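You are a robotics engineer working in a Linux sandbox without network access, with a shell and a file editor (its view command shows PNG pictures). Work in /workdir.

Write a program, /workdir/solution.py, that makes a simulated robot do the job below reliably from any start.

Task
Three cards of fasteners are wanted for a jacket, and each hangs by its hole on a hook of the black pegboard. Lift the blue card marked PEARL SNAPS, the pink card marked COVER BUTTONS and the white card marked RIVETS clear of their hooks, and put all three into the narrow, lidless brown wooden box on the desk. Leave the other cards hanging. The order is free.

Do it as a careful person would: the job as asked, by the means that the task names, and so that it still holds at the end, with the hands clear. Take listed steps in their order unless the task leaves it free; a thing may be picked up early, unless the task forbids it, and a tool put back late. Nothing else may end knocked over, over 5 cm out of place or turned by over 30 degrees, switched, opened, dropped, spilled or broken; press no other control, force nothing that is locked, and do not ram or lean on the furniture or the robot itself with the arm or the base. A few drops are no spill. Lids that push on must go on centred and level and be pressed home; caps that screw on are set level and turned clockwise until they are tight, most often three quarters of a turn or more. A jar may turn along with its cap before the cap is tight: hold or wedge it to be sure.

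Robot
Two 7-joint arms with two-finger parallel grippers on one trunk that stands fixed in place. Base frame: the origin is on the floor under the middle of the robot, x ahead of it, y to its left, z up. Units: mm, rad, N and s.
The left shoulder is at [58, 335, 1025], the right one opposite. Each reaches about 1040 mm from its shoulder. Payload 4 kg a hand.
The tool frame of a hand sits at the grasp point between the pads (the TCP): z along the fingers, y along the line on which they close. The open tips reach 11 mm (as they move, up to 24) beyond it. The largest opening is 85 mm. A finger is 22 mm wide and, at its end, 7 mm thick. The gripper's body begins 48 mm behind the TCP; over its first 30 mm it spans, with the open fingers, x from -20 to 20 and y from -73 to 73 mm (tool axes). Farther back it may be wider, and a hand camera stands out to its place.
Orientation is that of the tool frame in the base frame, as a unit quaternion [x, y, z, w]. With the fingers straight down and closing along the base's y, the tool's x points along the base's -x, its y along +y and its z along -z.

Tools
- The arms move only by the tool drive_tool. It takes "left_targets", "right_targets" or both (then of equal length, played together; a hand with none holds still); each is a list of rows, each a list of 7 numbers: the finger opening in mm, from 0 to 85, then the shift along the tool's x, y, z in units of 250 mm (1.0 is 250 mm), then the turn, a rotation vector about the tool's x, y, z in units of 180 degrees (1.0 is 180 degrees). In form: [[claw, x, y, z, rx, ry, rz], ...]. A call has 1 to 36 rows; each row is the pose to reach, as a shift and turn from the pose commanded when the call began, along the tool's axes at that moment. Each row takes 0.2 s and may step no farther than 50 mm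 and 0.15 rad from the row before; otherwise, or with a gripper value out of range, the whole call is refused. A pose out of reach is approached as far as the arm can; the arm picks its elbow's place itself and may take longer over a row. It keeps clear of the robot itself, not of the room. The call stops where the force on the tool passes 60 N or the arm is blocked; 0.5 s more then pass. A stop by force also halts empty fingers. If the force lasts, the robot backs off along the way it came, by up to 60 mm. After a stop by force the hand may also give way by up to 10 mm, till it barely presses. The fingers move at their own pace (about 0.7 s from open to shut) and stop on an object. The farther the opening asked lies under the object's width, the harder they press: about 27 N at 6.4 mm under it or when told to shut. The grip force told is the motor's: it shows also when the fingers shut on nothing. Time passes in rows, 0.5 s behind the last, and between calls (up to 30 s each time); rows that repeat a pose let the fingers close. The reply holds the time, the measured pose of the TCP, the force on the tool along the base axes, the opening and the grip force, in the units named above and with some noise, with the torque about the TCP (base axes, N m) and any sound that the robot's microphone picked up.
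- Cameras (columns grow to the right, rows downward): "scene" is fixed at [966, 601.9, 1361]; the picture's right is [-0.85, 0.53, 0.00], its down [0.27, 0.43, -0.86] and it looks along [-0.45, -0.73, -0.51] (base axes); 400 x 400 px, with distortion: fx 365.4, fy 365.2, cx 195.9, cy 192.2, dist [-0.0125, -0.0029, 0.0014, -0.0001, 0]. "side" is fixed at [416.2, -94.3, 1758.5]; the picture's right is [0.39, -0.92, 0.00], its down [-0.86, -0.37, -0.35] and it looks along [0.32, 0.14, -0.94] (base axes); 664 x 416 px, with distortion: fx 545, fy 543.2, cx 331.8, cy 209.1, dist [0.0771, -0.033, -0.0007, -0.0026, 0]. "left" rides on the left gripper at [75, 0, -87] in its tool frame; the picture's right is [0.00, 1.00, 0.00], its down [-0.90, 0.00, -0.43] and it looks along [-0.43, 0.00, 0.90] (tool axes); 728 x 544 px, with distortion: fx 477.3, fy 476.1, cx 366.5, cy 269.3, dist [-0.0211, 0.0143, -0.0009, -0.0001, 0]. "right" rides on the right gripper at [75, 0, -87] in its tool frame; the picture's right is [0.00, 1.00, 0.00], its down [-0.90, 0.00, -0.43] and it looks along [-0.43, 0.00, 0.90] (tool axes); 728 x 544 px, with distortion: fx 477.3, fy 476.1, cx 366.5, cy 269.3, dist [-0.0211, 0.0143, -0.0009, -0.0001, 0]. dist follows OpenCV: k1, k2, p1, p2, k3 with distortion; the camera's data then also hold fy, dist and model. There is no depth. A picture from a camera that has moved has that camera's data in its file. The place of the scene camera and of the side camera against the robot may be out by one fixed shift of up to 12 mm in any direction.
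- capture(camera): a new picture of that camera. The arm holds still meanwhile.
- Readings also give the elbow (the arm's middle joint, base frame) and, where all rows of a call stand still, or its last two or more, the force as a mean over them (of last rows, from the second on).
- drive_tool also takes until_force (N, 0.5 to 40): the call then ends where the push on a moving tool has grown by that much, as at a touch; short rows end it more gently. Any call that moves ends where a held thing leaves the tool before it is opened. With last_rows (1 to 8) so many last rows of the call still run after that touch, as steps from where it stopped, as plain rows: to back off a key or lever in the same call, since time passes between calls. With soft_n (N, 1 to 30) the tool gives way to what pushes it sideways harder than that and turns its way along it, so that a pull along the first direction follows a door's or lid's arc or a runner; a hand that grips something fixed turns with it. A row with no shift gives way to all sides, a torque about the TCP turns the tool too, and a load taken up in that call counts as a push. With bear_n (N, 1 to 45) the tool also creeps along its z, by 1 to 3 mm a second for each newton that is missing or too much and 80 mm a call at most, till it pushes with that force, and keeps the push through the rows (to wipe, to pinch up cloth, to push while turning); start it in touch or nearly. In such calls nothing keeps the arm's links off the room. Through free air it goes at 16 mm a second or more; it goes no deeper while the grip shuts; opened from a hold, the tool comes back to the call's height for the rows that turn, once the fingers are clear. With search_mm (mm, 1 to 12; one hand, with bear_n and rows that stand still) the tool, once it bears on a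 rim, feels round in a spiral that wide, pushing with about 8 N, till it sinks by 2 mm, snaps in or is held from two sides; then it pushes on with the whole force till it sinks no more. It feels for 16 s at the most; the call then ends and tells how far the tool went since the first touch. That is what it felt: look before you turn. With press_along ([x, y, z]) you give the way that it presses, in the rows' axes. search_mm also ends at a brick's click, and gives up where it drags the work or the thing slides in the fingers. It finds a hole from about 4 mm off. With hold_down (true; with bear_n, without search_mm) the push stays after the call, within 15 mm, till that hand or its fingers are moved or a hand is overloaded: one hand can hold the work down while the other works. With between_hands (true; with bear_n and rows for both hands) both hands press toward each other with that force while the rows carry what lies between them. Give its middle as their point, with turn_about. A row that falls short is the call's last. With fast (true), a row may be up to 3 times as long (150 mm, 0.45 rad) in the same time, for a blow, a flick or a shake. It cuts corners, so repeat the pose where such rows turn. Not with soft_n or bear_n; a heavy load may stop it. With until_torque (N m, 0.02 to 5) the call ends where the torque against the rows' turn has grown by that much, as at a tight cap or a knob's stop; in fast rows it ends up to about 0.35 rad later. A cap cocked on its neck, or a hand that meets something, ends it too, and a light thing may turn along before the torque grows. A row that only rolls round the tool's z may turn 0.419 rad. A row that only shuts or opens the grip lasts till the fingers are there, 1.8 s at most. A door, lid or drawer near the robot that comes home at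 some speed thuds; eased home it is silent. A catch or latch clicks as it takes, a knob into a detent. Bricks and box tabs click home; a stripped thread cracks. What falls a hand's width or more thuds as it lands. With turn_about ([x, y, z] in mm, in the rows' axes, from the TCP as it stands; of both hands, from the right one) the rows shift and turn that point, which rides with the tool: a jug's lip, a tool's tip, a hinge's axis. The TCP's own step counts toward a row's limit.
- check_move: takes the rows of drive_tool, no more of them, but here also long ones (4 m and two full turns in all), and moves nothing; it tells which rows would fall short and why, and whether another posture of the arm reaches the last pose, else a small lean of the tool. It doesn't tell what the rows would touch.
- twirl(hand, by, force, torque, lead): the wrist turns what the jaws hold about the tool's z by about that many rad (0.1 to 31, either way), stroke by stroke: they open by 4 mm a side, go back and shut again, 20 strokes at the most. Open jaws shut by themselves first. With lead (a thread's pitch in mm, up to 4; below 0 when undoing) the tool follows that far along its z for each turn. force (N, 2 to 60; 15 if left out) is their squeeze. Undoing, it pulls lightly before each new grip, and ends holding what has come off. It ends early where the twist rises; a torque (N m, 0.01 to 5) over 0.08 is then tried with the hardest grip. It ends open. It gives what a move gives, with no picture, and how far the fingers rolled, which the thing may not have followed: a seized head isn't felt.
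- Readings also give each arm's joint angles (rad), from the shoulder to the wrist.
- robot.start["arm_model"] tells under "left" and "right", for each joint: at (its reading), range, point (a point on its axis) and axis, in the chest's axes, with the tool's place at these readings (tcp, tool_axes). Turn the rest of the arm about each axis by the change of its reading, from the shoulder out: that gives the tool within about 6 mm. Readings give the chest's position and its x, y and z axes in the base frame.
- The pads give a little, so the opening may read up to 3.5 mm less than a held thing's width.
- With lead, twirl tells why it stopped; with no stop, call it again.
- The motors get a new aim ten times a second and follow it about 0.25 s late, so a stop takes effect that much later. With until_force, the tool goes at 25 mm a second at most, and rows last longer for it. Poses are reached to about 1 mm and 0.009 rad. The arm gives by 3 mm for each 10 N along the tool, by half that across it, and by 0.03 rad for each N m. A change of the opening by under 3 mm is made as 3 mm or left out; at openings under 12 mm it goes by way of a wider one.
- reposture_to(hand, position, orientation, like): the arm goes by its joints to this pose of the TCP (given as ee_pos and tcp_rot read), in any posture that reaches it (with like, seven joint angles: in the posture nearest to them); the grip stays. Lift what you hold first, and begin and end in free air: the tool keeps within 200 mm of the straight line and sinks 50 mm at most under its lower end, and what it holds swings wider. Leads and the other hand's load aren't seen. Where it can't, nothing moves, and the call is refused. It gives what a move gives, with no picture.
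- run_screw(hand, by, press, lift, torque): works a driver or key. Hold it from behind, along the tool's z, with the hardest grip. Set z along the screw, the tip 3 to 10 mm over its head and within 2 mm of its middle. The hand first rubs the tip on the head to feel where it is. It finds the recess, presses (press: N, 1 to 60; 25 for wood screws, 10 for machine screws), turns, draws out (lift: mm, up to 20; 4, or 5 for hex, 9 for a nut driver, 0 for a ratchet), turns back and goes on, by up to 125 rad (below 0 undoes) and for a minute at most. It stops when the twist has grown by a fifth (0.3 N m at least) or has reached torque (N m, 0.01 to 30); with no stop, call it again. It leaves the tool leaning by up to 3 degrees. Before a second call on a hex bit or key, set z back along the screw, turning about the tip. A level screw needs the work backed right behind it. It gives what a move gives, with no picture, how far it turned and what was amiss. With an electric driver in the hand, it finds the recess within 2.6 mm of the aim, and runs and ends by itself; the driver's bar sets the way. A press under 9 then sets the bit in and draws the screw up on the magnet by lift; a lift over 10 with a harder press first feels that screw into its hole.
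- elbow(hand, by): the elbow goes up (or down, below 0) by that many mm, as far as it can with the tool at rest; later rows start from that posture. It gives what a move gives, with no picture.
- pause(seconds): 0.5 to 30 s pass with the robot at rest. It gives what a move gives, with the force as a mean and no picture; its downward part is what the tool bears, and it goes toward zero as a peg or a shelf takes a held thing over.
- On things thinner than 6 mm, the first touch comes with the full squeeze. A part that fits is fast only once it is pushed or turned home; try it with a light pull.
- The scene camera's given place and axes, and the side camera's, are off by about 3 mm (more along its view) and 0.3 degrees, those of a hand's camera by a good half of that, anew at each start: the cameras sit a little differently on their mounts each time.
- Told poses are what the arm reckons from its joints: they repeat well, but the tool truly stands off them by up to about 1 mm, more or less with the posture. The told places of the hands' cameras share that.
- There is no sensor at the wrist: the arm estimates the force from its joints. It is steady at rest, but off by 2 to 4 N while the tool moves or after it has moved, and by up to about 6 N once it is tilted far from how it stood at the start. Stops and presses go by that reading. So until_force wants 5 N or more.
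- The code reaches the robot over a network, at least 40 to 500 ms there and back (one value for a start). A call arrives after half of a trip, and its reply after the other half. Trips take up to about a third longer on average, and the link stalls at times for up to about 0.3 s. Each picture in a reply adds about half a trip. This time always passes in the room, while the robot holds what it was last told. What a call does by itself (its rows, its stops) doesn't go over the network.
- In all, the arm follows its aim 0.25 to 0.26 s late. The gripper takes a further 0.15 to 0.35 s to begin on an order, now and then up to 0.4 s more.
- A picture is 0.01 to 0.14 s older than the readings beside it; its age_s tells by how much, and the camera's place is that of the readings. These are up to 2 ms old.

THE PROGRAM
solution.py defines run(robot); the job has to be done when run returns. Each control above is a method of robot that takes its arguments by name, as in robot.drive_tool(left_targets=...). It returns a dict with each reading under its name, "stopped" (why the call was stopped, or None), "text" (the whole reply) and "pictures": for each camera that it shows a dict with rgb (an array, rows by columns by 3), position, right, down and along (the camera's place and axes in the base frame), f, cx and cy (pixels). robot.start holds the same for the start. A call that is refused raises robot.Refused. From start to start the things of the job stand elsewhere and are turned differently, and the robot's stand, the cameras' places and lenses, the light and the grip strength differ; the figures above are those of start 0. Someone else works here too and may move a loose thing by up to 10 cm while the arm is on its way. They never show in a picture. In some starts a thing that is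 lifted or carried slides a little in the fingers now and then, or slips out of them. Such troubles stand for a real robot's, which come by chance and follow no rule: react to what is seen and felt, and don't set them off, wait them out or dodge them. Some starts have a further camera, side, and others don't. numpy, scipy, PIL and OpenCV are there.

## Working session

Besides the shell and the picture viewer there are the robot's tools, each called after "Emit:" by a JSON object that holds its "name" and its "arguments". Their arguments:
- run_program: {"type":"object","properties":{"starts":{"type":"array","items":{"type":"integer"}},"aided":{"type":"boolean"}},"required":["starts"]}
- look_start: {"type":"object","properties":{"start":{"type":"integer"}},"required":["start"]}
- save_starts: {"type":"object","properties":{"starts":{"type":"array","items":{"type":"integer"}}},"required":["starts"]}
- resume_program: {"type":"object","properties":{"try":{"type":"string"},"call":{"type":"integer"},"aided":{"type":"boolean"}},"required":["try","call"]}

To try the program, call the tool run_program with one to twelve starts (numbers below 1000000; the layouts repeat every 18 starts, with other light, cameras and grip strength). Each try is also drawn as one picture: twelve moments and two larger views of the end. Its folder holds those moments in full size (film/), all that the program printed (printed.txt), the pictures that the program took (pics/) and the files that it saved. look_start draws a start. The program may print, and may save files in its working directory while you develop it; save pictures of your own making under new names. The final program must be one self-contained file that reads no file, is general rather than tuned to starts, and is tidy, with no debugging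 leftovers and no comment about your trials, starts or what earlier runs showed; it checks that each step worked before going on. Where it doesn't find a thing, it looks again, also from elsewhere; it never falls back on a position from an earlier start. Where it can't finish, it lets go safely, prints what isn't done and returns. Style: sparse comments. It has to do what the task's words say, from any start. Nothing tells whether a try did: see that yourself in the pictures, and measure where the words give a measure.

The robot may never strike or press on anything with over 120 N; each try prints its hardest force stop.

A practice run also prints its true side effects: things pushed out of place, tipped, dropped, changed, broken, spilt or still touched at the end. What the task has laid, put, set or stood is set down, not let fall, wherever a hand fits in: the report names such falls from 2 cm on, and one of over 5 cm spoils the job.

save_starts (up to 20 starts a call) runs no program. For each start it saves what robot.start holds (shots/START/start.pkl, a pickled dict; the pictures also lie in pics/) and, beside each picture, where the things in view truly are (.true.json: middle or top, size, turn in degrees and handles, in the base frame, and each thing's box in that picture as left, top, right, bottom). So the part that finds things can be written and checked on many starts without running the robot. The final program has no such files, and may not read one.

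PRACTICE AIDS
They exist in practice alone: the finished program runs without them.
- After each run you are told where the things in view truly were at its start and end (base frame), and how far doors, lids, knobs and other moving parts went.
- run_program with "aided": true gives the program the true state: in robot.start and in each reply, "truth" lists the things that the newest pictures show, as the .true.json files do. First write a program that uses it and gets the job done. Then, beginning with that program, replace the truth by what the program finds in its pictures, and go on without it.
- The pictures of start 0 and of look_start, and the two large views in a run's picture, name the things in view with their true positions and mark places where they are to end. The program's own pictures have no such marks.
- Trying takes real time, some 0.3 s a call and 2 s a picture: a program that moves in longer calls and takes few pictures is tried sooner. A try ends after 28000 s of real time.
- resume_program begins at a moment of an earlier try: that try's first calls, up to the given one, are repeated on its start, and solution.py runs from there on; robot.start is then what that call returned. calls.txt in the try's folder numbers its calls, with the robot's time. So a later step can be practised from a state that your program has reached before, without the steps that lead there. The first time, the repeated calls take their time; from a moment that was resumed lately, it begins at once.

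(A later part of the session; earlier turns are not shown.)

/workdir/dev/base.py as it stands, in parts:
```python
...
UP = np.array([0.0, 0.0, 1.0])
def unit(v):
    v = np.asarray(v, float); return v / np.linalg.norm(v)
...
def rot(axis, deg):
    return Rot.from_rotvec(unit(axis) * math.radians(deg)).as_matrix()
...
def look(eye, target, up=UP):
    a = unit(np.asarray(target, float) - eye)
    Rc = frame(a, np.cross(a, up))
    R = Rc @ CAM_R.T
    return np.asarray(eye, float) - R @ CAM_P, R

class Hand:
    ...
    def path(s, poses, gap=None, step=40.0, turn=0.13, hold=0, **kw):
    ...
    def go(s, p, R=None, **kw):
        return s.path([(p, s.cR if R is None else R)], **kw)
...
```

View /workdir/runs/003_start0/pics/008_right.png

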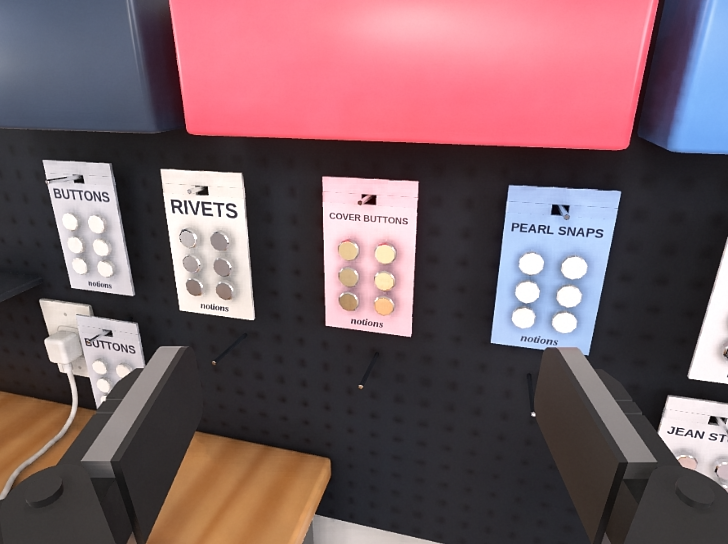

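View /workdir/runs/003_start0/pics/010_right.png

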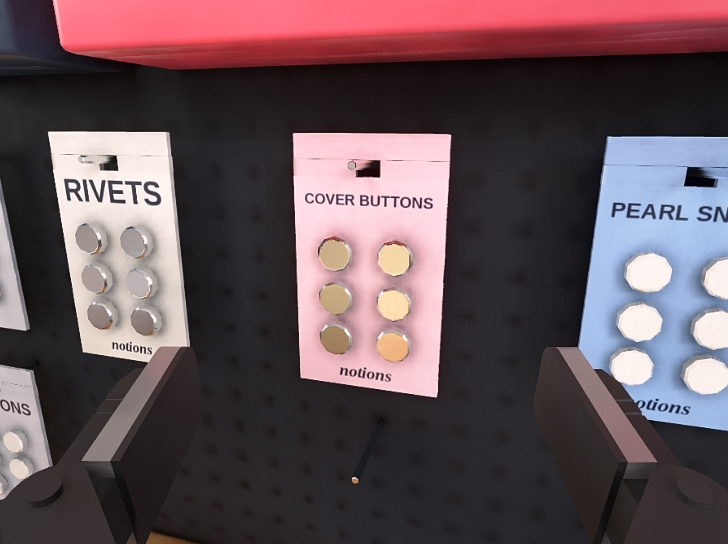

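View /workdir/runs/003_start0/pics/015_right.png

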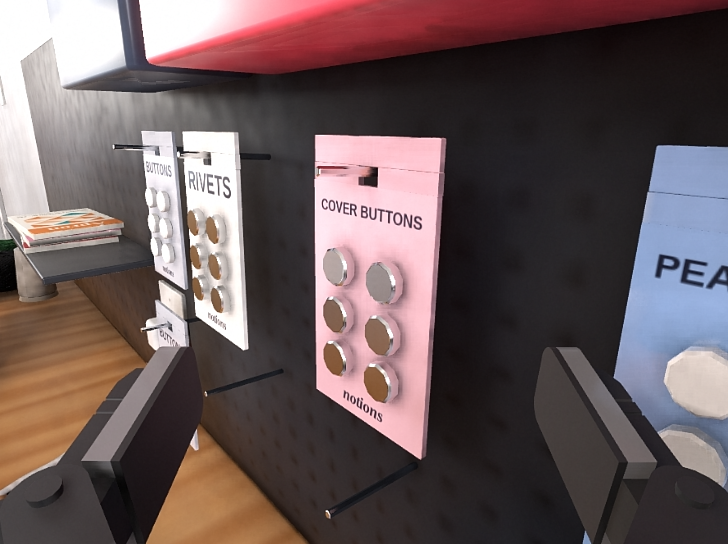

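View /workdir/runs/003_start0/pics/017_right.png

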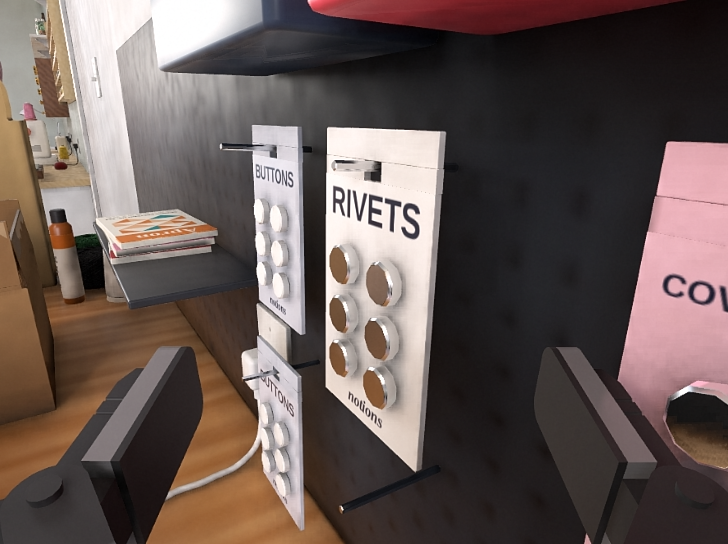

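View /workdir/runs/003_start0/pics/022_right.png

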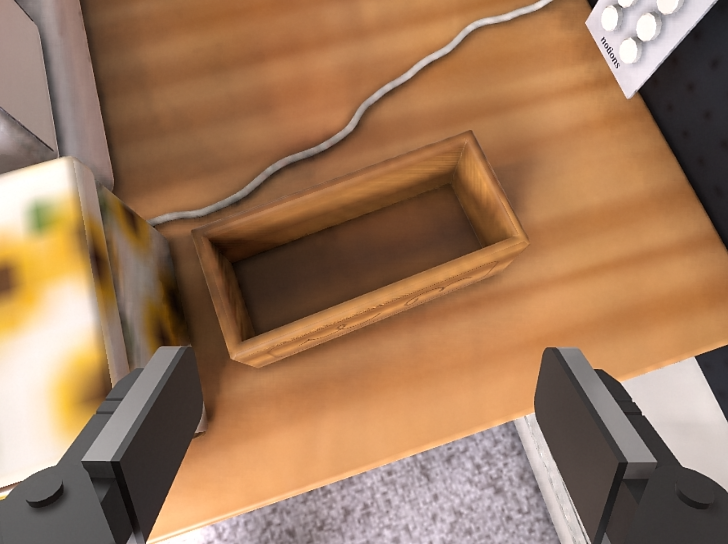

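View /workdir/runs/003_start0/film.png

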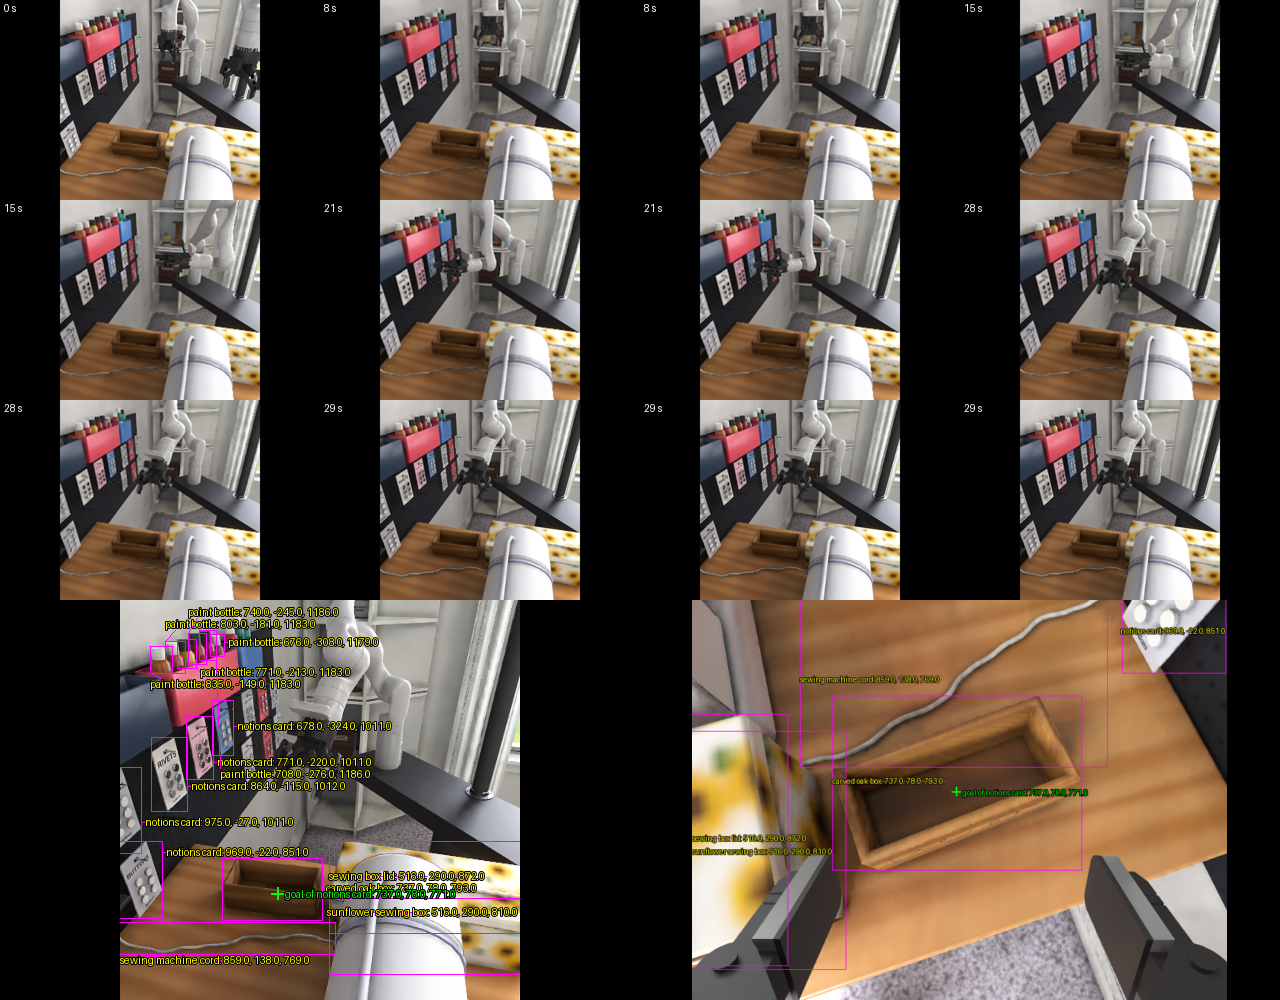

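```bash
cd /workdir; cat > dev/tools.py <<'E'
import json, numpy as np, cv2
U = np.array([-1,-1,0])/2**.5; N=np.array([-1,1,0])/2**.5
def load(path):
    c=json.load(open(path.replace('.png','.json')))
    c={k:(np.array(v) if isinstance(v,list) else v) for k,v in c.items()}
    c['rgb']=cv2.imread(path)[:,:,::-1].copy(); return c
def K(c): return np.array([[c['f'],0,c['cx']],[0,c['fy'],c['cy']],[0,0,1.]])
def ray(c,px):
    x,y=cv2.undistortPoints(np.array([[px]],float),K(c),c['dist'])[0,0]
    d=c['along']+x*c['right']+y*c['down']; return d/np.linalg.norm(d)
def tri(obs):
    A=np.zeros((3,3));b=np.zeros(3)
    for c,px in obs:
        d=ray(c,px);M=np.eye(3)-np.outer(d,d);A+=M;b+=M@c['position']
    p=np.linalg.solve(A,b)
    e=[np.linalg.norm(np.cross(p-c['position'],ray(c,px))) for c,px in obs]
    return p,np.round(e,1)
def unz(p): return np.round([p@U,p@N,p[2]],1)
def onplane(c,px,n,d):
    r=ray(c,px); return c['position']+r*(d-c['position']@n)/(r@n)
def crop(path,x0,y0,w,h,k=5,gamma=1):
    im=cv2.imread(path)[y0:y0+h,x0:x0+w]
    im=(255*(im/255.)**gamma).astype(np.uint8)
    im=cv2.resize(im,None,fx=k,fy=k,interpolation=cv2.INTER_CUBIC)
    for x in range((x0+19)//20*20,x0+w,20):
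        X=int((x-x0+.5)*k);cv2.line(im,(X,0),(X,8),(0,255,0),1);cv2.putText(im,str(x),(X-12,20),0,.4,(0,255,0),1)
    for y in range((y0+19)//20*20,y0+h,20):
        Y=int((y-y0+.5)*k);cv2.line(im,(0,Y),(8,Y),(0,255,0),1);cv2.putText(im,str(y),(10,Y+4),0,.4,(0,255,0),1)
    return im
E
python3 - <<'E'
import sys; sys.path.insert(0,'dev')
from tools import *
P='runs/003_start0/pics/%03d_right.png'
a=crop(P%10,280,115,200,90,5,.7); b=crop(P%15,280,115,200,90,5,.7); c=crop(P%17,290,115,200,90,5,.7)
cv2.imwrite('dev/v.png',np.vstack([a,b,c]))
c8,c10,c15,c17,c22=[load(P%i) for i in (8,10,15,17,22)]
def show(n,o): p,e=tri(o); print(n,unz(p),e)
show('pink TL',[(c8,(322.5,177)),(c10,(293,133)),(c15,(315,135.5))])
show('pink TR',[(c8,(419,181)),(c10,(451,134)),(c15,(444,138))])
show('pink BL',[(c8,(326,326)),(c10,(300,377)),(c15,(316,388))])
show('pink BR',[(c8,(411,337)),(c10,(437,397)),(c15,(422,458))])
show('low hook tip',[(c8,(361,386)),(c10,(355,480)),(c15,(328,514))])
show('low hook root',[(c8,(376,353)),(c10,(381,421)),(c15,(415,466))])
show('low hook2 tip',[(c8,(213,363)),(c15,(206,394)),(c17,(342,509))])
show('low hook2 root',[(c15,(283,371)),(c17,(438,468))])
show('pink hook tip',[(c8,(361,202)),(c10,(352,166)),(c15,(318,171))])
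show('riv hook root',[(c15,(270,157)),(c17,(457,167))])
show('riv hook tip',[(c10,(83,159)),(c15,(180,154)),(c17,(334,165))])
show('tray corner',[(c8,(187,133)),(c10,(62,48)),(c15,(148,62))])
for px in [(192,231),(471,130),(529,242),(232,359),(207,238),(465,142),(514,238),(243,343)]:
    print(onplane(c22,px,np.array([0,0,1.]),827).round(1))
for px in [(452,183),(233,263)]: print(onplane(c22,px,np.array([0,0,1.]),768).round(1))
E
```

```text
pink TL [-428.1 -701.5 1075.5] [0.5 0.3 0.4]
pink TR [-352.6 -703.1 1075.9] [0.2 0.3 0.4]
pink BL [-428.6 -697.6  944.7] [0.7 0.4 0.5]
pink BR [-353.  -699.1  944.1] [0.4 0.3 0.8]
low hook tip [-390.6 -676.   902.2] [0.4 0.6 0.1]
low hook root [-392.  -738.1  896.3] [1.  0.5 0.5]
low hook2 tip [-532.5 -676.8  901.1] [0.5 0.5 0.9]
low hook2 root [-530.  -736.6  898.7] [0.3 0.3]
pink hook tip [-390.4 -676.1 1063.6] [0.5 0.7 0.3]
riv hook root [-527.  -734.5 1060.2] [0.2 0.2]
riv hook tip [-532.2 -676.9 1063.7] [0.4 0.3 0.1]
tray corner [-514.4 -658.8 1111.3] [0.6 0.1 0.6]
[693.2 169.5 827. ]
[835.5  46.  827. ]
[780.6 -16.5 827. ]
[638.2 107.2 827. ]
[693.6 158.9 827. ]
[825.6  45.9 827. ]
[778.8  -7.3 827. ]
[648.9 106.3 827. ]
[826.3  44.3 768. ]
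[695.1 159.8 768. ]
```

View /workdir/dev/v.png

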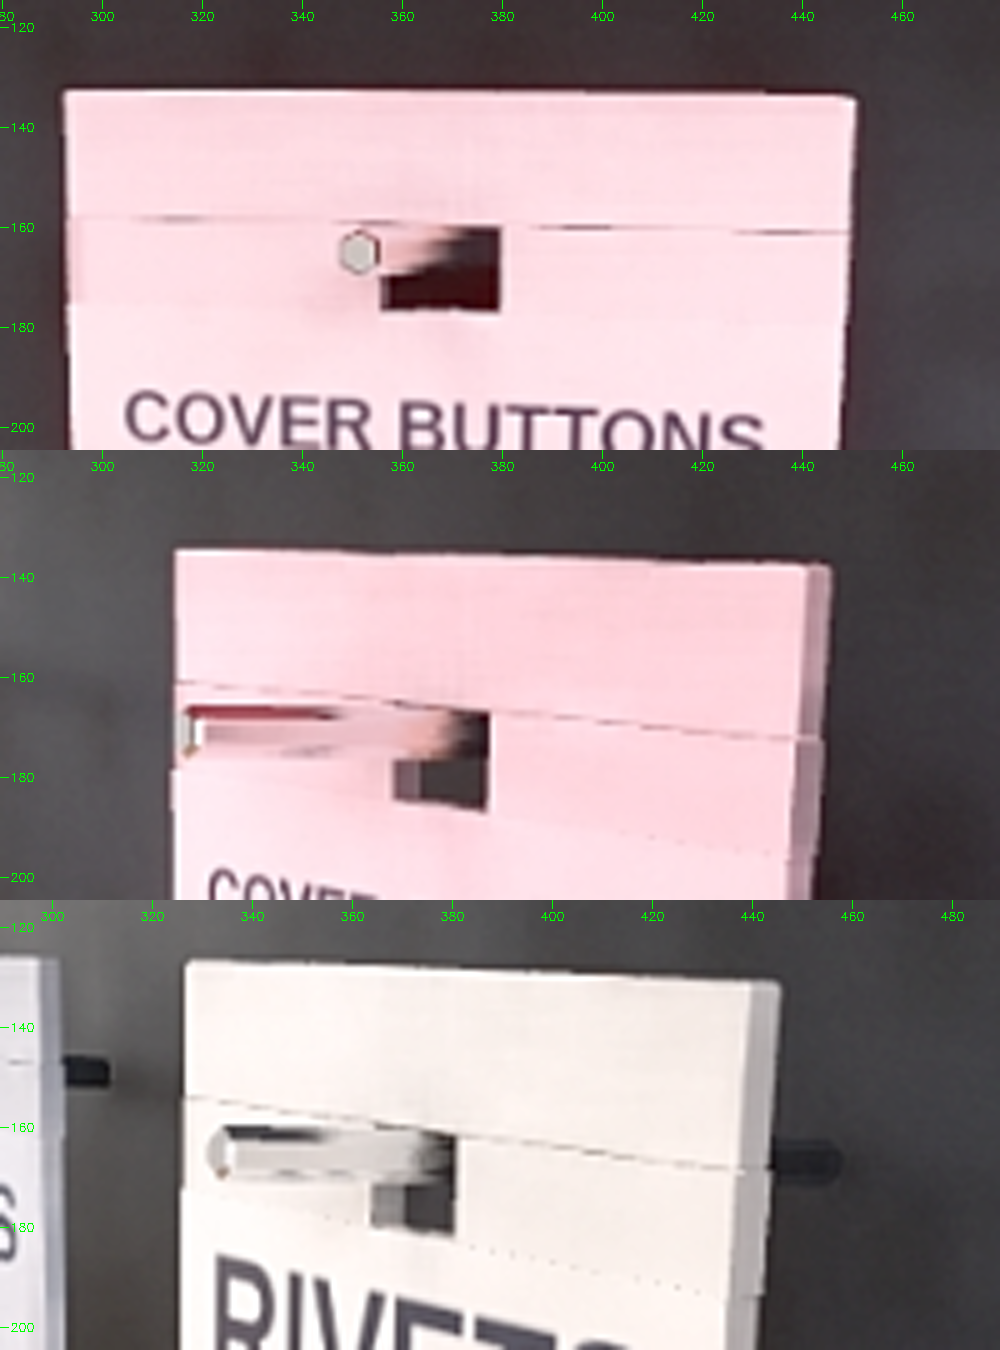

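```bash
cd /workdir; cat > dev/e2.py <<'E'
def run(robot):
    R = Hand(robot, 'right'); L = Hand(robot, 'left')
    L.go([430, 330, 1200])
    R.go([430, -150, 1100])
    L.go(L.cp, rot(UP, 90) @ L.cR)
    L.go(*look(np.array([430, 250, 1230.]), [430, -150, 1200], up=-UP), hold=1)
    robot.capture(camera='left'); print('POSE', R.p, Rot.from_matrix(R.R).as_quat())
    R.go(R.cp, rot(UP, -90) @ R.cR, gap=0, hold=3)
    robot.capture(camera='left'); print('POSE', R.p, Rot.from_matrix(R.R).as_quat())
    R.go(R.cp, gap=24, hold=5)
    robot.capture(camera='left'); print('POSE', R.p, Rot.from_matrix(R.R).as_quat())
    R.go(R.cp, rot(UP, -180+1) @ R.cR, gap=24, hold=3)
    robot.capture(camera='left'); print('POSE', R.p, Rot.from_matrix(R.R).as_quat())
    r = robot.check_move(right_targets=[[24, 0, 0, 0.2, 0, 0, 0], [24, 0, 0, 3, 0, 0, 0]])
    print(r)
    r = robot.reposture_to(hand='right', position=[450, -150, 1100], orientation=[1, 0, 0, 0], like=[0.44, 0.265, -0.026, 1.311, 0.002, 1.571, -0.5])
    print(r)
E
cat dev/base.py dev/e2.py > solution.py
```

```text
(no output)
```

Emit:
{"name": "run_program", "arguments": {"starts": [0]}}

```text
start 0: the program ran to its end; ended at 26 s after 14 calls; force stops 0; side effects: none; picture: runs/004_start0/film.png
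truly, at the start (base frame, mm): notions card middle [678.0, -324.0, 1011.0], turned -135.0 degrees; carved oak box middle [737.0, 78.0, 793.0], turned -41.0 degrees; notions card middle [771.0, -220.0, 1011.0], turned -135.0 degrees; notions card middle [864.0, -115.0, 1012.0], turned -135.0 degrees; sewing box lid middle [516.0, 290.0, 872.0], turned to -0.0 degrees (shut 0.0, open 100.0); sewing machine handwheel middle [629.0, 318.0, 950.0], turned to 0.0 degrees (shut 0.0, open 360.0); sunflower sewing box middle [516.0, 290.0, 810.0], turned 135.0 degrees; sewing machine stitch dial middle [621.0, 433.0, 860.0], turned to 0.0 degrees (shut 0.0, open 120.0); notions card middle [567.0, -412.0, 1012.0], turned -135.0 degrees; paint bottle middle [676.0, -308.0, 1179.0], turned -118.0 degrees; paint bottle middle [616.0, -368.0, 1187.0], turned -125.0 degrees; paint bottle middle [584.0, -400.0, 1195.0], turned -131.0 degrees; paint bottle middle [708.0, -276.0, 1186.0], turned -131.0 degrees; paint bottle middle [552.0, -432.0, 1189.0], turned -124.0 degrees; paint bottle middle [740.0, -245.0, 1186.0], turned -143.0 degrees; sewing machine power switch middle [606.0, 433.0, 790.0], slid to 0.0 (shut 0.0, open 20.0)
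truly, at the end (base frame, mm): notions card middle [678.0, -324.0, 1011.0], turned -135.0 degrees; carved oak box middle [737.0, 78.0, 793.0], turned -41.0 degrees; notions card middle [771.0, -220.0, 1011.0], turned -135.0 degrees; notions card middle [864.0, -115.0, 1012.0], turned -135.0 degrees; paint bottle middle [676.0, -308.0, 1179.0], turned -118.0 degrees; paint bottle middle [616.0, -368.0, 1187.0], turned -125.0 degrees; paint bottle middle [584.0, -400.0, 1195.0], turned -131.0 degrees; notions card middle [567.0, -412.0, 1012.0], turned -135.0 degrees; paint bottle middle [708.0, -276.0, 1186.0], turned -131.0 degrees; paint bottle middle [552.0, -432.0, 1189.0], turned -124.0 degrees; paint bottle middle [740.0, -245.0, 1186.0], turned -143.0 degrees; sewing machine handwheel middle [629.0, 318.0, 950.0], turned to 0.0 degrees (shut 0.0, open 360.0); paint bottle middle [771.0, -213.0, 1183.0], turned -139.0 degrees; sewing box lid middle [516.0, 290.0, 872.0], turned to -0.0 degrees (shut 0.0, open 100.0); paint bottle middle [803.0, -181.0, 1183.0], turned -122.0 degrees; notions card middle [474.0, -517.0, 1011.0], turned -135.0 degrees
truly, parts that move: sewing box lid turns from 0 (shut) to 100 (open) degrees: -0 at the start, -0 to -0 on the way, -0 at the end; sewing machine handwheel turns from 0 (shut) to 360 (open) degrees: 0 at the start, 0 to 0 on the way, 0 at the end; sewing machine stitch dial turns from 0 (shut) to 120 (open) degrees: 0 at the start, 0 to 0 on the way, 0 at the end; sewing machine power switch slides from 0 (shut) to 20 (open) mm: 0 at the start, 0 to 0 on the way, 0 at the end
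00.3] [0.        0.9999975 0.001     0.002    ]
right t 11.2 p [ 430.2 -149.7 1100. ] err 0.4 0.007 q [ 0.157  0.265 -0.403  1.4    0.106  1.503  1.018] f [ 0.4 -1.9  0. ] gap 0.0 22.0 None []
POSE [ 430.2 -149.7 1100. ] [ 0.70610239  0.70810268 -0.00300044  0.00100015]
right t 13.8 p [ 430.2 -149.7 1100. ] err 0.4 0.007 q [ 0.157  0.265 -0.403  1.4    0.106  1.503  1.018] f [ 0.4 -1.9  0. ] gap 24.0 0.1 None []
POSE [ 430.2 -149.7 1100. ] [ 0.70610239  0.70810268 -0.00300044  0.00100015]
right t 19.0 p [ 430.3 -149.8 1100.5] err 0.6 0.005 q [ 0.459  0.241  0.016  1.405 -0.005  1.503 -1.623] f [-0.2 -1.3 -1.2] gap 24.0 0.0 None []
right t 20.8 p [ 430.1 -149.6 1100.3] err 0.5 0.006 q [ 0.497  0.239  0.068  1.408 -0.021  1.501 -1.979] f [-1.  -2.2 -1.2] gap 24.0 0.0 None []
POSE [ 430.1 -149.6 1100.3] [ 0.71455783 -0.6995671  -0.00299814  0.00199876]
{'stopped': None, 'text': 'every row is in reach', 'every row is in reach': '', 'pictures': {}}
{'stopped': None, 'text': 't: 26.4\nleft_ee_pos: [429.6, 302.6, 1206.2]\nleft_tcp_rot: [0.824, -0.557, -0.076, 0.075]\nleft_ft_force: [-1.3, 2.6, 0.0]\nleft_ft_torque: [-0.28, -0.2, 0.26]\nleft_finger_gap: 85.2\nleft_finger_force: 0.1\nleft_joint angles: [-0.096, 0.328, -0.216, 0.976, 0.007, 2.049, 1.077]\nleft_elbow: [193.1, 348.2, 1423.1]\nright_ee_pos: [450.0, -149.8, 1099.5]\nright_tcp_rot: [1.0, -0.001, 0.0, 0.0]\nright_ft_force: [0.1, -1.1, -0.5]\nright_ft_torque: [0.24, 0.18, 0.04]\nright_finger_gap: 24.0\nright_finger_force: 0.0\nright_joint angles: [0.386, 0.281, -0.063, 1.354, 0.017, 1.506, -0.449]\nright_elbow: [169.8, -291.0, 1429.0]\nchest position: [-0.0, 0.0, 1024.9]\nchest axes: [[1.0, 0.0, 0.0], [0.0, 1.0, 0.0], [0.0, 0.0, 1.0]]', 't': 26.4, 'left_ee_pos': [429.6, 302.6, 1206.2], 'left_tcp_rot': [0.824, -0.557, -0.076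, 0.075], 'left_ft_force': [-1.3, 2.6, 0.0], 'left_ft_torque': [-0.28, -0.2, 0.26], 'left_finger_gap': 85.2, 'left_finger_force': 0.1, 'left_joint angles': [-0.096, 0.328, -0.216, 0.976, 0.007, 2.049, 1.077], 'left_elbow': [193.1, 348.2, 1423.1], 'right_ee_pos': [450.0, -149.8, 1099.5], 'right_tcp_rot': [1.0, -0.001, 0.0, 0.0], 'right_ft_force': [0.1, -1.1, -0.5], 'right_ft_torque': [0.24, 0.18, 0.04], 'right_finger_gap': 24.0, 'right_finger_force': 0.0, 'right_joint angles': [0.386, 0.281, -0.063, 1.354, 0.017, 1.506, -0.449], 'right_elbow': [169.8, -291.0, 1429.0], 'chest position': [-0.0, 0.0, 1024.9], 'chest axes': [[1.0, 0.0, 0.0], [0.0, 1.0, 0.0], [0.0, 0.0, 1.0]], 'pictures': {}}
```

```bash
cd /workdir; cat runs/004_start0/printed.txt | cut -c1-220 | head -30; ls runs/004_start0/pics
```

```text
left t 1.4 p [ 429.7  330.1 1200.3] err 0.4 0.002 q [-0.511  0.197 -0.672  1.187  0.126  1.794  3.019] f [-1.9 -0.4 -0.2] gap 85.2 0.0 None []
right t 2.4 p [ 430.1 -149.6 1100.3] err 0.5 0.002 q [-0.042  0.3   -0.688  1.398  0.188  1.504  2.506] f [ 0.1 -0.2 -1.7] gap 85.2 0.1 None []
left t 5.6 p [ 430.3  329.7 1200.1] err 0.4 0.006 q [-0.339  0.178 -0.44   1.185  0.08   1.798  1.489] f [-0.9  1.3 -0.3] gap 85.2 0.1 None []
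left t 7.2 p [ 429.7  302.4 1206.2] err 147.4 2.327 q [-0.094  0.33  -0.215  0.976  0.007  2.049  1.075] f [-1.2  3.2  0.4] gap 85.2 0.0 None []
t: 7.2
left_ee_pos: [429.7, 302.4, 1206.2]
left_tcp_rot: [0.824, -0.557, -0.076, 0.075]
left_ft_force: [-1.2, 3.2, 0.4]
left_ft_torque: [-0.31, -0.2, 0.31]
left_finger_gap: 85.2
left_finger_force: 0.0
left_joint angles: [-0.094, 0.33, -0.215, 0.976, 0.007, 2.049, 1.075]
left_elbow: [194.0, 347.9, 1423.0]
left hand out of reach, approached as far as the arm can: row 4 (row 4: joint 6 at its end (1 is at the shoulder); short by 5.0 mm and 0.07 rad)
right_ee_pos: [430.2, -149.6, 1100.4]
right_tcp_rot: [0.0, 1.0, 0.001, 0.001]
right_ft_force: [-0.3, -1.0, -1.4]
right_ft_torque: [0.19, -0.01, -0.07]
right_finger_gap: 85.2
right_finger_force: 0.1
right_joint angles: [-0.04, 0.302, -0.688, 1.396, 0.19, 1.508, 2.506]
right_elbow: [180.9, -342.0, 1428.1]
left joints allow a turn about the tool's z of: [1.92, -4.189]
chest position: [-0.0, 0.0, 1024.9]
chest axes: [[1.0, 0.0, 0.0], [0.0, 1.0, 0.0], [0.0, 0.0, 1.0]]
POSE [ 430.1 -149.6 1100.3] [0.        0.9999975 0.001     0.002    ]
right t 11.2 p [ 430.2 -149.7 1100. ] err 0.4 0.007 q [ 0.157  0.265 -0.403  1.4    0.106  1.503  1.018] f [ 0.4 -1.9  0. ] gap 0.0 22.0 None []
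POSE [ 430.2 -149.7 1100. ] [ 0.70610239  0.70810268 -0.00300044  0.00100015]
right t 13.8 p [ 430.2 -149.7 1100. ] err 0.4 0.007 q [ 0.157  0.265 -0.403  1.4    0.106  1.503  1.018] f [ 0.4 -1.9  0. ] gap 24.0 0.1 None []
POSE [ 430.2 -149.7 1100. ] [ 0.70610239  0.70810268 -0.00300044  0.00100015]
000_left.json
000_left.png
000_right.json
000_right.png
000_scene.json
000_scene.png
000_side.json
000_side.png
006_left.json
006_left.png
009_left.json
009_left.png
011_left.json
011_left.png
015_left.json
015_left.png
```

```bash
cd /workdir; cat > dev/kin.py <<'E'
class Arm:
    def __init__(s, start, side):
        m = start['arm_model'][side]
        C = np.array(start['chest axes'], float).T; o = np.array(start['chest position'], float)
        s.at = np.array(m['at']); s.lo, s.hi = np.array(m['range']).T
        s.pt = np.array(m['point']) @ C.T + o
        s.ax = np.array([unit(a) for a in m['axis']]) @ C.T
        s.tcp = C @ np.array(m['tcp']) + o
        s.R0 = Rot.from_matrix(C @ np.array(m['tool_axes']).T).as_matrix()
    def chain(s, q):
        turns = Rot.from_rotvec(s.ax * (np.asarray(q) - s.at)[:, None]).as_matrix()
        R, t = np.eye(3), np.zeros(3); pts, axs = np.empty((7, 3)), np.empty((7, 3))
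        for i in range(7):
            pts[i] = R @ s.pt[i] + t; axs[i] = R @ s.ax[i]
            R = R @ turns[i]; t = pts[i] - R @ s.pt[i]
        return R @ s.tcp + t, R @ s.R0, pts, axs
    def fk(s, q): return s.chain(q)[:2]
    def ik(s, p, R, q0, margin=0.1, rest=None, iters=60):
        q = np.clip(np.array(q0, float), s.lo + margin, s.hi - margin)
        for it in range(iters):
            p1, R1, pts, axs = s.chain(q)
            e = np.r_[(p - p1) / 300, Rot.from_matrix(R @ R1.T).as_rotvec()]
            J = np.vstack([np.cross(axs, p1 - pts).T / 300, axs.T])
            pull = np.zeros(7) if rest is None or it > iters - 10 else 0.3 * (rest - q)
            free = np.ones(7)
            for _ in range(3):
                Jf = J * free
                Ji = Jf.T @ np.linalg.inv(Jf @ Jf.T + 1e-3 * np.eye(6))
                dq = Ji @ (e - Jf @ pull) + pull * free
                stuck = ((q <= s.lo + margin) & (dq < 0)) | ((q >= s.hi - margin) & (dq > 0))
                if not stuck.any(): break
                free[stuck] = 0
            if np.abs(e).max() < 5e-4 and np.abs(dq).max() < 5e-3: return q
            q = np.clip(q + dq / max(1, np.abs(dq).max() / 0.4), s.lo + margin, s.hi - margin)
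        return q if np.abs(e).max() < 2e-3 else None
E
cat > /tmp/t.py <<'E'
exec(open('/workdir/dev/base.py').read()); exec(open('/workdir/dev/kin.py').read())
np.set_printoptions(precision=2,suppress=True,linewidth=150)
st=pickle.load(open('shots/0/start.pkl','rb'))
A=Arm(st,'right'); L=Arm(st,'left')
print(A.fk([0.96,0.977,0.276,1.792,1.773,1.407,-2.817])[0], A.fk([0.056,0.735,-0.902,1.555,1.299,0.649,-1.065])[0])
print(A.chain(np.zeros(7))[2:], L.chain(np.zeros(7))[2:],A.fk(np.zeros(7)),L.fk(np.zeros(7)))
for up in (UP,-UP):
  for eye,tg in [([430,150,1230.],[480,-200,1150]),([330,150,1200.],[550,-150,1150])]:
    p,R=look(np.array(eye),tg,up)
    print(p)
    rng=np.random.default_rng(0)
    for k in range(12):
        q=L.ik(p,R,np.r_[-.4,.3,-.6,1.5,rng.uniform(-2,2,3)])
        if q is not None: print('  ',q)
E
python3 /tmp/t.py
```

```text
[ 657.15 -153.59 1019.01] [650.78  28.9  984.6 ]
(array([[  60.  , -330.  ,  896.5 ],
       [  59.98, -335.4 , 1024.9 ],
       [  60.02, -341.79, 1235.26],
       [  60.07, -335.35, 1445.64],
       [  59.99, -328.97, 1654.03],
       [  60.02, -328.8 , 1759.92],
       [  59.95, -328.59, 1927.42]]), array([[ 0.,  0.,  1.],
       [-0.,  1.,  0.],
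       [ 0.,  0., -1.],
       [ 0.,  1.,  0.],
       [ 0., -0., -1.],
       [-0.,  1., -0.],
       [ 0., -0., -1.]])) (array([[  60.  ,  330.  ,  896.5 ],
       [  59.99,  335.37, 1024.9 ],
       [  60.03,  341.75, 1235.28],
       [  59.99,  335.4 , 1445.7 ],
       [  59.99,  329.04, 1654.13],
       [  60.  ,  328.82, 1760.08],
       [  59.99,  328.69, 1927.48]]), array([[ 0.,  0., -1.],
       [-0.,  1.,  0.],
       [-0., -0.,  1.],
       [ 0.,  1., -0.],
       [-0.,  0.,  1.],
       [-0.,  1., -0.],
       [-0.,  0.,  1.]])) (array([  59.88, -328.52, 2069.42]), array([[-1.,  0., -0.],
       [-0., -1.,  0.],
       [-0.,  0.,  1.]])) (array([  59.92,  328.7 , 2069.58]), array([[-1.,  0., -0.],
       [-0., -1.,  0.],
       [-0.,  0.,  1.]]))
[ 444.34   49.59 1176.1 ]
   [-0.26  0.54 -0.27  2.17  1.43 -1.6  -0.43]
   [-0.4   0.57 -0.46  2.17 -1.69  1.49  2.73]
   [-0.82  0.93 -1.21  2.16 -1.55  0.89  2.77]
   [ 2.27 -1.57  1.29  2.21  2.94 -0.07 -1.56]
   [-0.41  0.57 -0.48  2.17  1.46 -1.48 -0.41]
   [-0.49  0.6  -0.59  2.17 -1.67  1.42  2.74]
   [-0.15  0.52 -0.13  2.18  1.41 -1.67 -0.44]
   [-0.46  0.59 -0.55  2.17 -1.68  1.44  2.74]
   [-0.79  1.65 -1.92  2.16  0.99  0.12  0.44]
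   [-0.73  0.77 -0.99  2.16 -1.6   1.12  2.76]
   [-0.38  0.56 -0.44  2.17  1.45 -1.51 -0.42]
   [-0.76  0.82 -1.06  2.16  1.55 -1.04 -0.38]
[ 392.58   64.67 1155.32]
[ 446.23   36.4  1234.98]
   [ 2.32 -0.78  1.15  1.55  0.4   1.04 -2.72]
   [-0.57  0.17 -0.86  1.5  -0.74  1.21 -1.81]
   [-0.29  0.13 -0.51  1.51 -0.82  1.26 -1.76]
   [-0.82  0.3  -1.29  1.5  -0.52  1.1  -1.97]
   [-0.18  0.12 -0.38  1.51  2.3  -1.27  1.4 ]
   [-0.32  0.13 -0.54  1.51 -0.81  1.25 -1.76]
   [-0.83  0.32 -1.33  1.5  -0.49  1.08 -1.99]
   [-0.25  0.12 -0.46  1.51 -0.83  1.26 -1.75]
   [-0.61  0.18 -0.92  1.5   2.42 -1.19  1.32]
   [ 2.16 -0.48  1.44  1.55  2.95 -1.01  0.91]
   [-0.81  0.65 -1.79  1.5   0.15  0.99 -2.5 ]
   [-0.72  0.22 -1.08  1.5  -0.65  1.16 -1.87]
[ 397.33   58.18 1215.15]
   [ 1.32 -0.41  0.61  2.01 -0.05  0.51 -2.81]
   [ 1.49 -0.46  0.67  2.01 -2.94 -0.52  0.09]
   [-0.48 -0.34 -0.51  1.98 -1.11  0.99 -1.84]
   [-0.57 -0.35 -0.56  1.98 -1.14  1.03 -1.81]
   [-0.53 -0.34 -0.54  1.98  2.01 -1.02  1.31]
   [-0.67 -0.37 -0.61  1.98 -1.17  1.09 -1.79]
   [-0.38 -0.32 -0.45  1.98 -1.08  0.95 -1.87]
   [-0.56 -0.35 -0.55  1.98 -1.14  1.03 -1.82]
   [-0.9  -0.44 -0.7   1.98  1.89 -1.24  1.41]
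   [ 1.19 -0.38  0.54  2.01  2.93 -0.52  0.49]
   [ 0.81 -0.31  0.32  2.   -0.56  0.59 -2.33]
   [-0.51 -0.34 -0.53  1.98 -1.12  1.   -1.83]
```

```bash
cd /workdir; cat > dev/e2.py <<'E'
def run(robot):
    R = Hand(robot, 'right'); L = Hand(robot, 'left')
    LA = Arm(robot.start, 'left')
    R.go([450, -200, 1080])
    p, Q = look(np.array([450, 200, 1230.]), [450, -200, 1200], up=-UP)
    q = LA.ik(p, Q, [-.3, .15, -.5, 1.5, -.8, 1.25, -1.8]); print(q)
    r = robot.reposture_to(hand='left', position=p.tolist(), orientation=Rot.from_matrix(Q).as_quat().tolist(), like=q.tolist())
    print(r['text'])
    robot.capture(camera='left'); print('POSE', R.p, Rot.from_matrix(R.R).as_quat())
    R.go(R.cp, rot(UP, -90) @ R.cR, gap=0, hold=3)
    robot.capture(camera='left'); print('POSE', R.p, Rot.from_matrix(R.R).as_quat())
    R.go(R.cp, gap=24, hold=5)
    robot.capture(camera='left'); print('POSE', R.p, Rot.from_matrix(R.R).as_quat())
    R.go(R.cp, rot(UP, -180+1) @ R.cR, gap=0, hold=3)
    robot.capture(camera='left'); print('POSE', R.p, Rot.from_matrix(R.R).as_quat())
E
cat dev/base.py dev/kin.py dev/e2.py > solution.py
```

```text
(no output)
```

Emit:
{"name": "run_program", "arguments": {"starts": [0], "aided": true}}

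```text
start 0: the program ran to its end; ended at 28 s after 10 calls; force stops 0; side effects: none; picture: runs/005_start0/film.png
truly, at the start (base frame, mm): notions card middle [678.0, -324.0, 1011.0], turned -135.0 degrees; carved oak box middle [737.0, 78.0, 793.0], turned -41.0 degrees; notions card middle [771.0, -220.0, 1011.0], turned -135.0 degrees; notions card middle [864.0, -115.0, 1012.0], turned -135.0 degrees; sewing box lid middle [516.0, 290.0, 872.0], turned to -0.0 degrees (shut 0.0, open 100.0); sewing machine handwheel middle [629.0, 318.0, 950.0], turned to 0.0 degrees (shut 0.0, open 360.0); sunflower sewing box middle [516.0, 290.0, 810.0], turned 135.0 degrees; sewing machine stitch dial middle [621.0, 433.0, 860.0], turned to 0.0 degrees (shut 0.0, open 120.0); notions card middle [567.0, -412.0, 1012.0], turned -135.0 degrees; paint bottle middle [676.0, -308.0, 1179.0], turned -118.0 degrees; paint bottle middle [616.0, -368.0, 1187.0], turned -125.0 degrees; paint bottle middle [584.0, -400.0, 1195.0], turned -131.0 degrees; paint bottle middle [708.0, -276.0, 1186.0], turned -131.0 degrees; paint bottle middle [552.0, -432.0, 1189.0], turned -124.0 degrees; paint bottle middle [740.0, -245.0, 1186.0], turned -143.0 degrees; sewing machine power switch middle [606.0, 433.0, 790.0], slid to 0.0 (shut 0.0, open 20.0)
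truly, at the end (base frame, mm): notions card middle [678.0, -324.0, 1011.0], turned -135.0 degrees; carved oak box middle [737.0, 78.0, 793.0], turned -41.0 degrees; notions card middle [771.0, -220.0, 1011.0], turned -135.0 degrees; notions card middle [864.0, -115.0, 1012.0], turned -135.0 degrees; notions card middle [567.0, -412.0, 1012.0], turned -135.0 degrees; paint bottle middle [616.0, -368.0, 1187.0], turned -125.0 degrees; paint bottle middle [584.0, -400.0, 1195.0], turned -131.0 degrees; paint bottle middle [676.0, -308.0, 1179.0], turned -118.0 degrees; paint bottle middle [552.0, -432.0, 1189.0], turned -124.0 degrees; paint bottle middle [708.0, -276.0, 1186.0], turned -131.0 degrees; paint bottle middle [740.0, -245.0, 1186.0], turned -143.0 degrees; notions card middle [474.0, -517.0, 1011.0], turned -135.0 degrees; paint bottle middle [771.0, -213.0, 1183.0], turned -139.0 degrees; notions card middle [579.0, -423.0, 851.0], turned -135.0 degrees; paint bottle middle [803.0, -181.0, 1183.0], turned -122.0 degrees; notions card middle [468.0, -511.0, 852.0], turned -135.0 degrees
truly, parts that move: sewing box lid turns from 0 (shut) to 100 (open) degrees: -0 at the start, -0 to -0 on the way, -0 at the end; sewing machine handwheel turns from 0 (shut) to 360 (open) degrees: 0 at the start, 0 to 0 on the way, 0 at the end; sewing machine stitch dial turns from 0 (shut) to 120 (open) degrees: 0 at the start, 0 to 0 on the way, 0 at the end; sewing machine power switch slides from 0 (shut) to 20 (open) mm: 0 at the start, 0 to 0 on the way, 0 at the end
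right t 1.0 p [ 450.8 -200.1 1080.4] err 0.9 0.002 q [-0.166  0.304 -0.665  1.456  0.183  1.443  2.642] f [-0.1 -0.4 -1. ] gap 85.2 0.1 None []
[-0.44521585  0.21986958 -0.48187123  1.47591692 -0.95329852  1.48931907
 -1.50205321]
t: 14.3
left_ee_pos: [450.2, 87.7, 1251.6]
left_tcp_rot: [0.614, 0.61, -0.353, 0.355]
left_ft_force: [0.1, 0.9, -0.8]
left_ft_torque: [-0.1, -0.12, -0.1]
left_finger_gap: 85.2
left_finger_force: 0.0
left_joint angles: [-0.438, 0.218, -0.471, 1.475, -0.953, 1.492, -1.496]
left_elbow: [138.1, 373.2, 1436.1]
right_ee_pos: [450.3, -199.6, 1080.0]
right_tcp_rot: [0.0, 1.0, 0.001, 0.001]
right_ft_force: [0.3, 0.0, -0.5]
right_ft_torque: [0.02, 0.17, 0.07]
right_finger_gap: 85.2
right_finger_force: 0.1
right_joint angles: [-0.162, 0.304, -0.665, 1.456, 0.187, 1.445, 2.639]
right_elbow: [180.1, -355.9, 1427.0]
chest position: [-0.0, 0.0, 1024.9]
chest axes: [[1.0, 0.0, 0.0], [0.0, 1.0, 0.0], [0.0, 0.0, 1.0]]
POSE [ 450.8 -200.1 1080.4] [0.        0.9999975 0.002     0.001    ]
right t 18.4 p [ 450.4 -199.7 1080.5] err 0.7 0.007 q [ 0.038  0.267 -0.379  1.456  0.099  1.442  1.157] f [ 0.4 -1.8 -1.5] gap 0.0 21.7 None []
POSE [ 450.4 -199.7 1080.5] [ 0.70610416  0.70810445 -0.0020003  -0.00100015]
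right t 20.9 p [ 450.4 -199.7 1080.5] err 0.7 0.007 q [ 0.038  0.267 -0.379  1.456  0.099  1.442  1.157] f [ 0.4 -1.8 -1.6] gap 24.0 0.0 None []
POSE [ 450.4 -199.7 1080.5] [ 0.70610416  0.70810445 -0.0020003  -0.00100015]
right t 26.1 p [ 450.4 -200.3 1080.2] err 0.5 0.004 q [ 0.353  0.241  0.045  1.47  -0.01   1.433 -1.484] f [-0.3 -2.  -0.6] gap 0.0 22.1 None []
right t 28.0 p [ 449.9 -200.2 1080.4] err 0.5 0.003 q [ 0.394  0.239  0.098  1.473 -0.023  1.433 -1.845] f [-1.1 -0.8 -1.1] gap 0.0 21.9 None []
POSE [ 449.9 -200.2 1080.4] [ 0.71407212 -0.70007071 -0.0010001   0.0010001 ]
```

```bash
cd /workdir; d=$(ls -d runs/*|tail -1); grep -E "POSE|left_j|^\[|^t:" $d/printed.txt; python3 - $d <<'E'
import sys,glob; sys.path.insert(0,'dev')
from tools import *
fs=sorted(glob.glob(sys.argv[1]+'/pics/*_left.png'))[1:]
out=[]
for f in fs:
    c=load(f); print(f,c['position'])
    # resample on the plane y=-200, 2 px per mm
    X,Z=np.meshgrid(np.arange(-130,130,.5),np.arange(-40,260,.5))
    P=np.stack([450+X,-200+0*X,1080+Z],-1)-c['position']
    Pc=np.stack([P@c['right'],P@c['down'],P@c['along']],-1).reshape(-1,3)
    px=cv2.projectPoints(Pc,np.zeros(3),np.zeros(3),K(c),c['dist'])[0].reshape(X.shape+(2,)).astype(np.float32)
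    im=cv2.remap(c['rgb'][:,:,::-1],px[...,0],px[...,1],cv2.INTER_CUBIC); im=(255*(im/255.)**.7).astype(np.uint8)
    for x in range(-120,130,20):
        for z in range(-40,260,20): cv2.circle(im,((x+130)*2,(z+40)*2),1,(0,255,0),-1)
        cv2.putText(im,str(x),((x+130)*2-10,12),0,.35,(0,0,255),1)
    for z in range(-20,260,20): cv2.putText(im,str(-z),(0,(z+40)*2+3),0,.35,(0,0,255),1)
    out.append(im)
cv2.imwrite('dev/v.png',np.vstack([np.hstack(out[:2]),np.hstack(out[2:4])]))
E
```

```text
[-0.44521585  0.21986958 -0.48187123  1.47591692 -0.95329852  1.48931907
t: 14.3
left_joint angles: [-0.438, 0.218, -0.471, 1.475, -0.953, 1.492, -1.496]
POSE [ 450.8 -200.1 1080.4] [0.        0.9999975 0.002     0.001    ]
POSE [ 450.4 -199.7 1080.5] [ 0.70610416  0.70810445 -0.0020003  -0.00100015]
POSE [ 450.4 -199.7 1080.5] [ 0.70610416  0.70810445 -0.0020003  -0.00100015]
POSE [ 449.9 -200.2 1080.4] [ 0.71407212 -0.70007071 -0.0010001   0.0010001 ]
runs/005_start0/pics/004_left.png [ 450.4  202.4 1230.3]
runs/005_start0/pics/006_left.png [ 450.4  202.4 1230.3]
runs/005_start0/pics/009_left.png [ 450.4  202.4 1230.3]
runs/005_start0/pics/013_left.png [ 450.4  202.4 1230.3]
```

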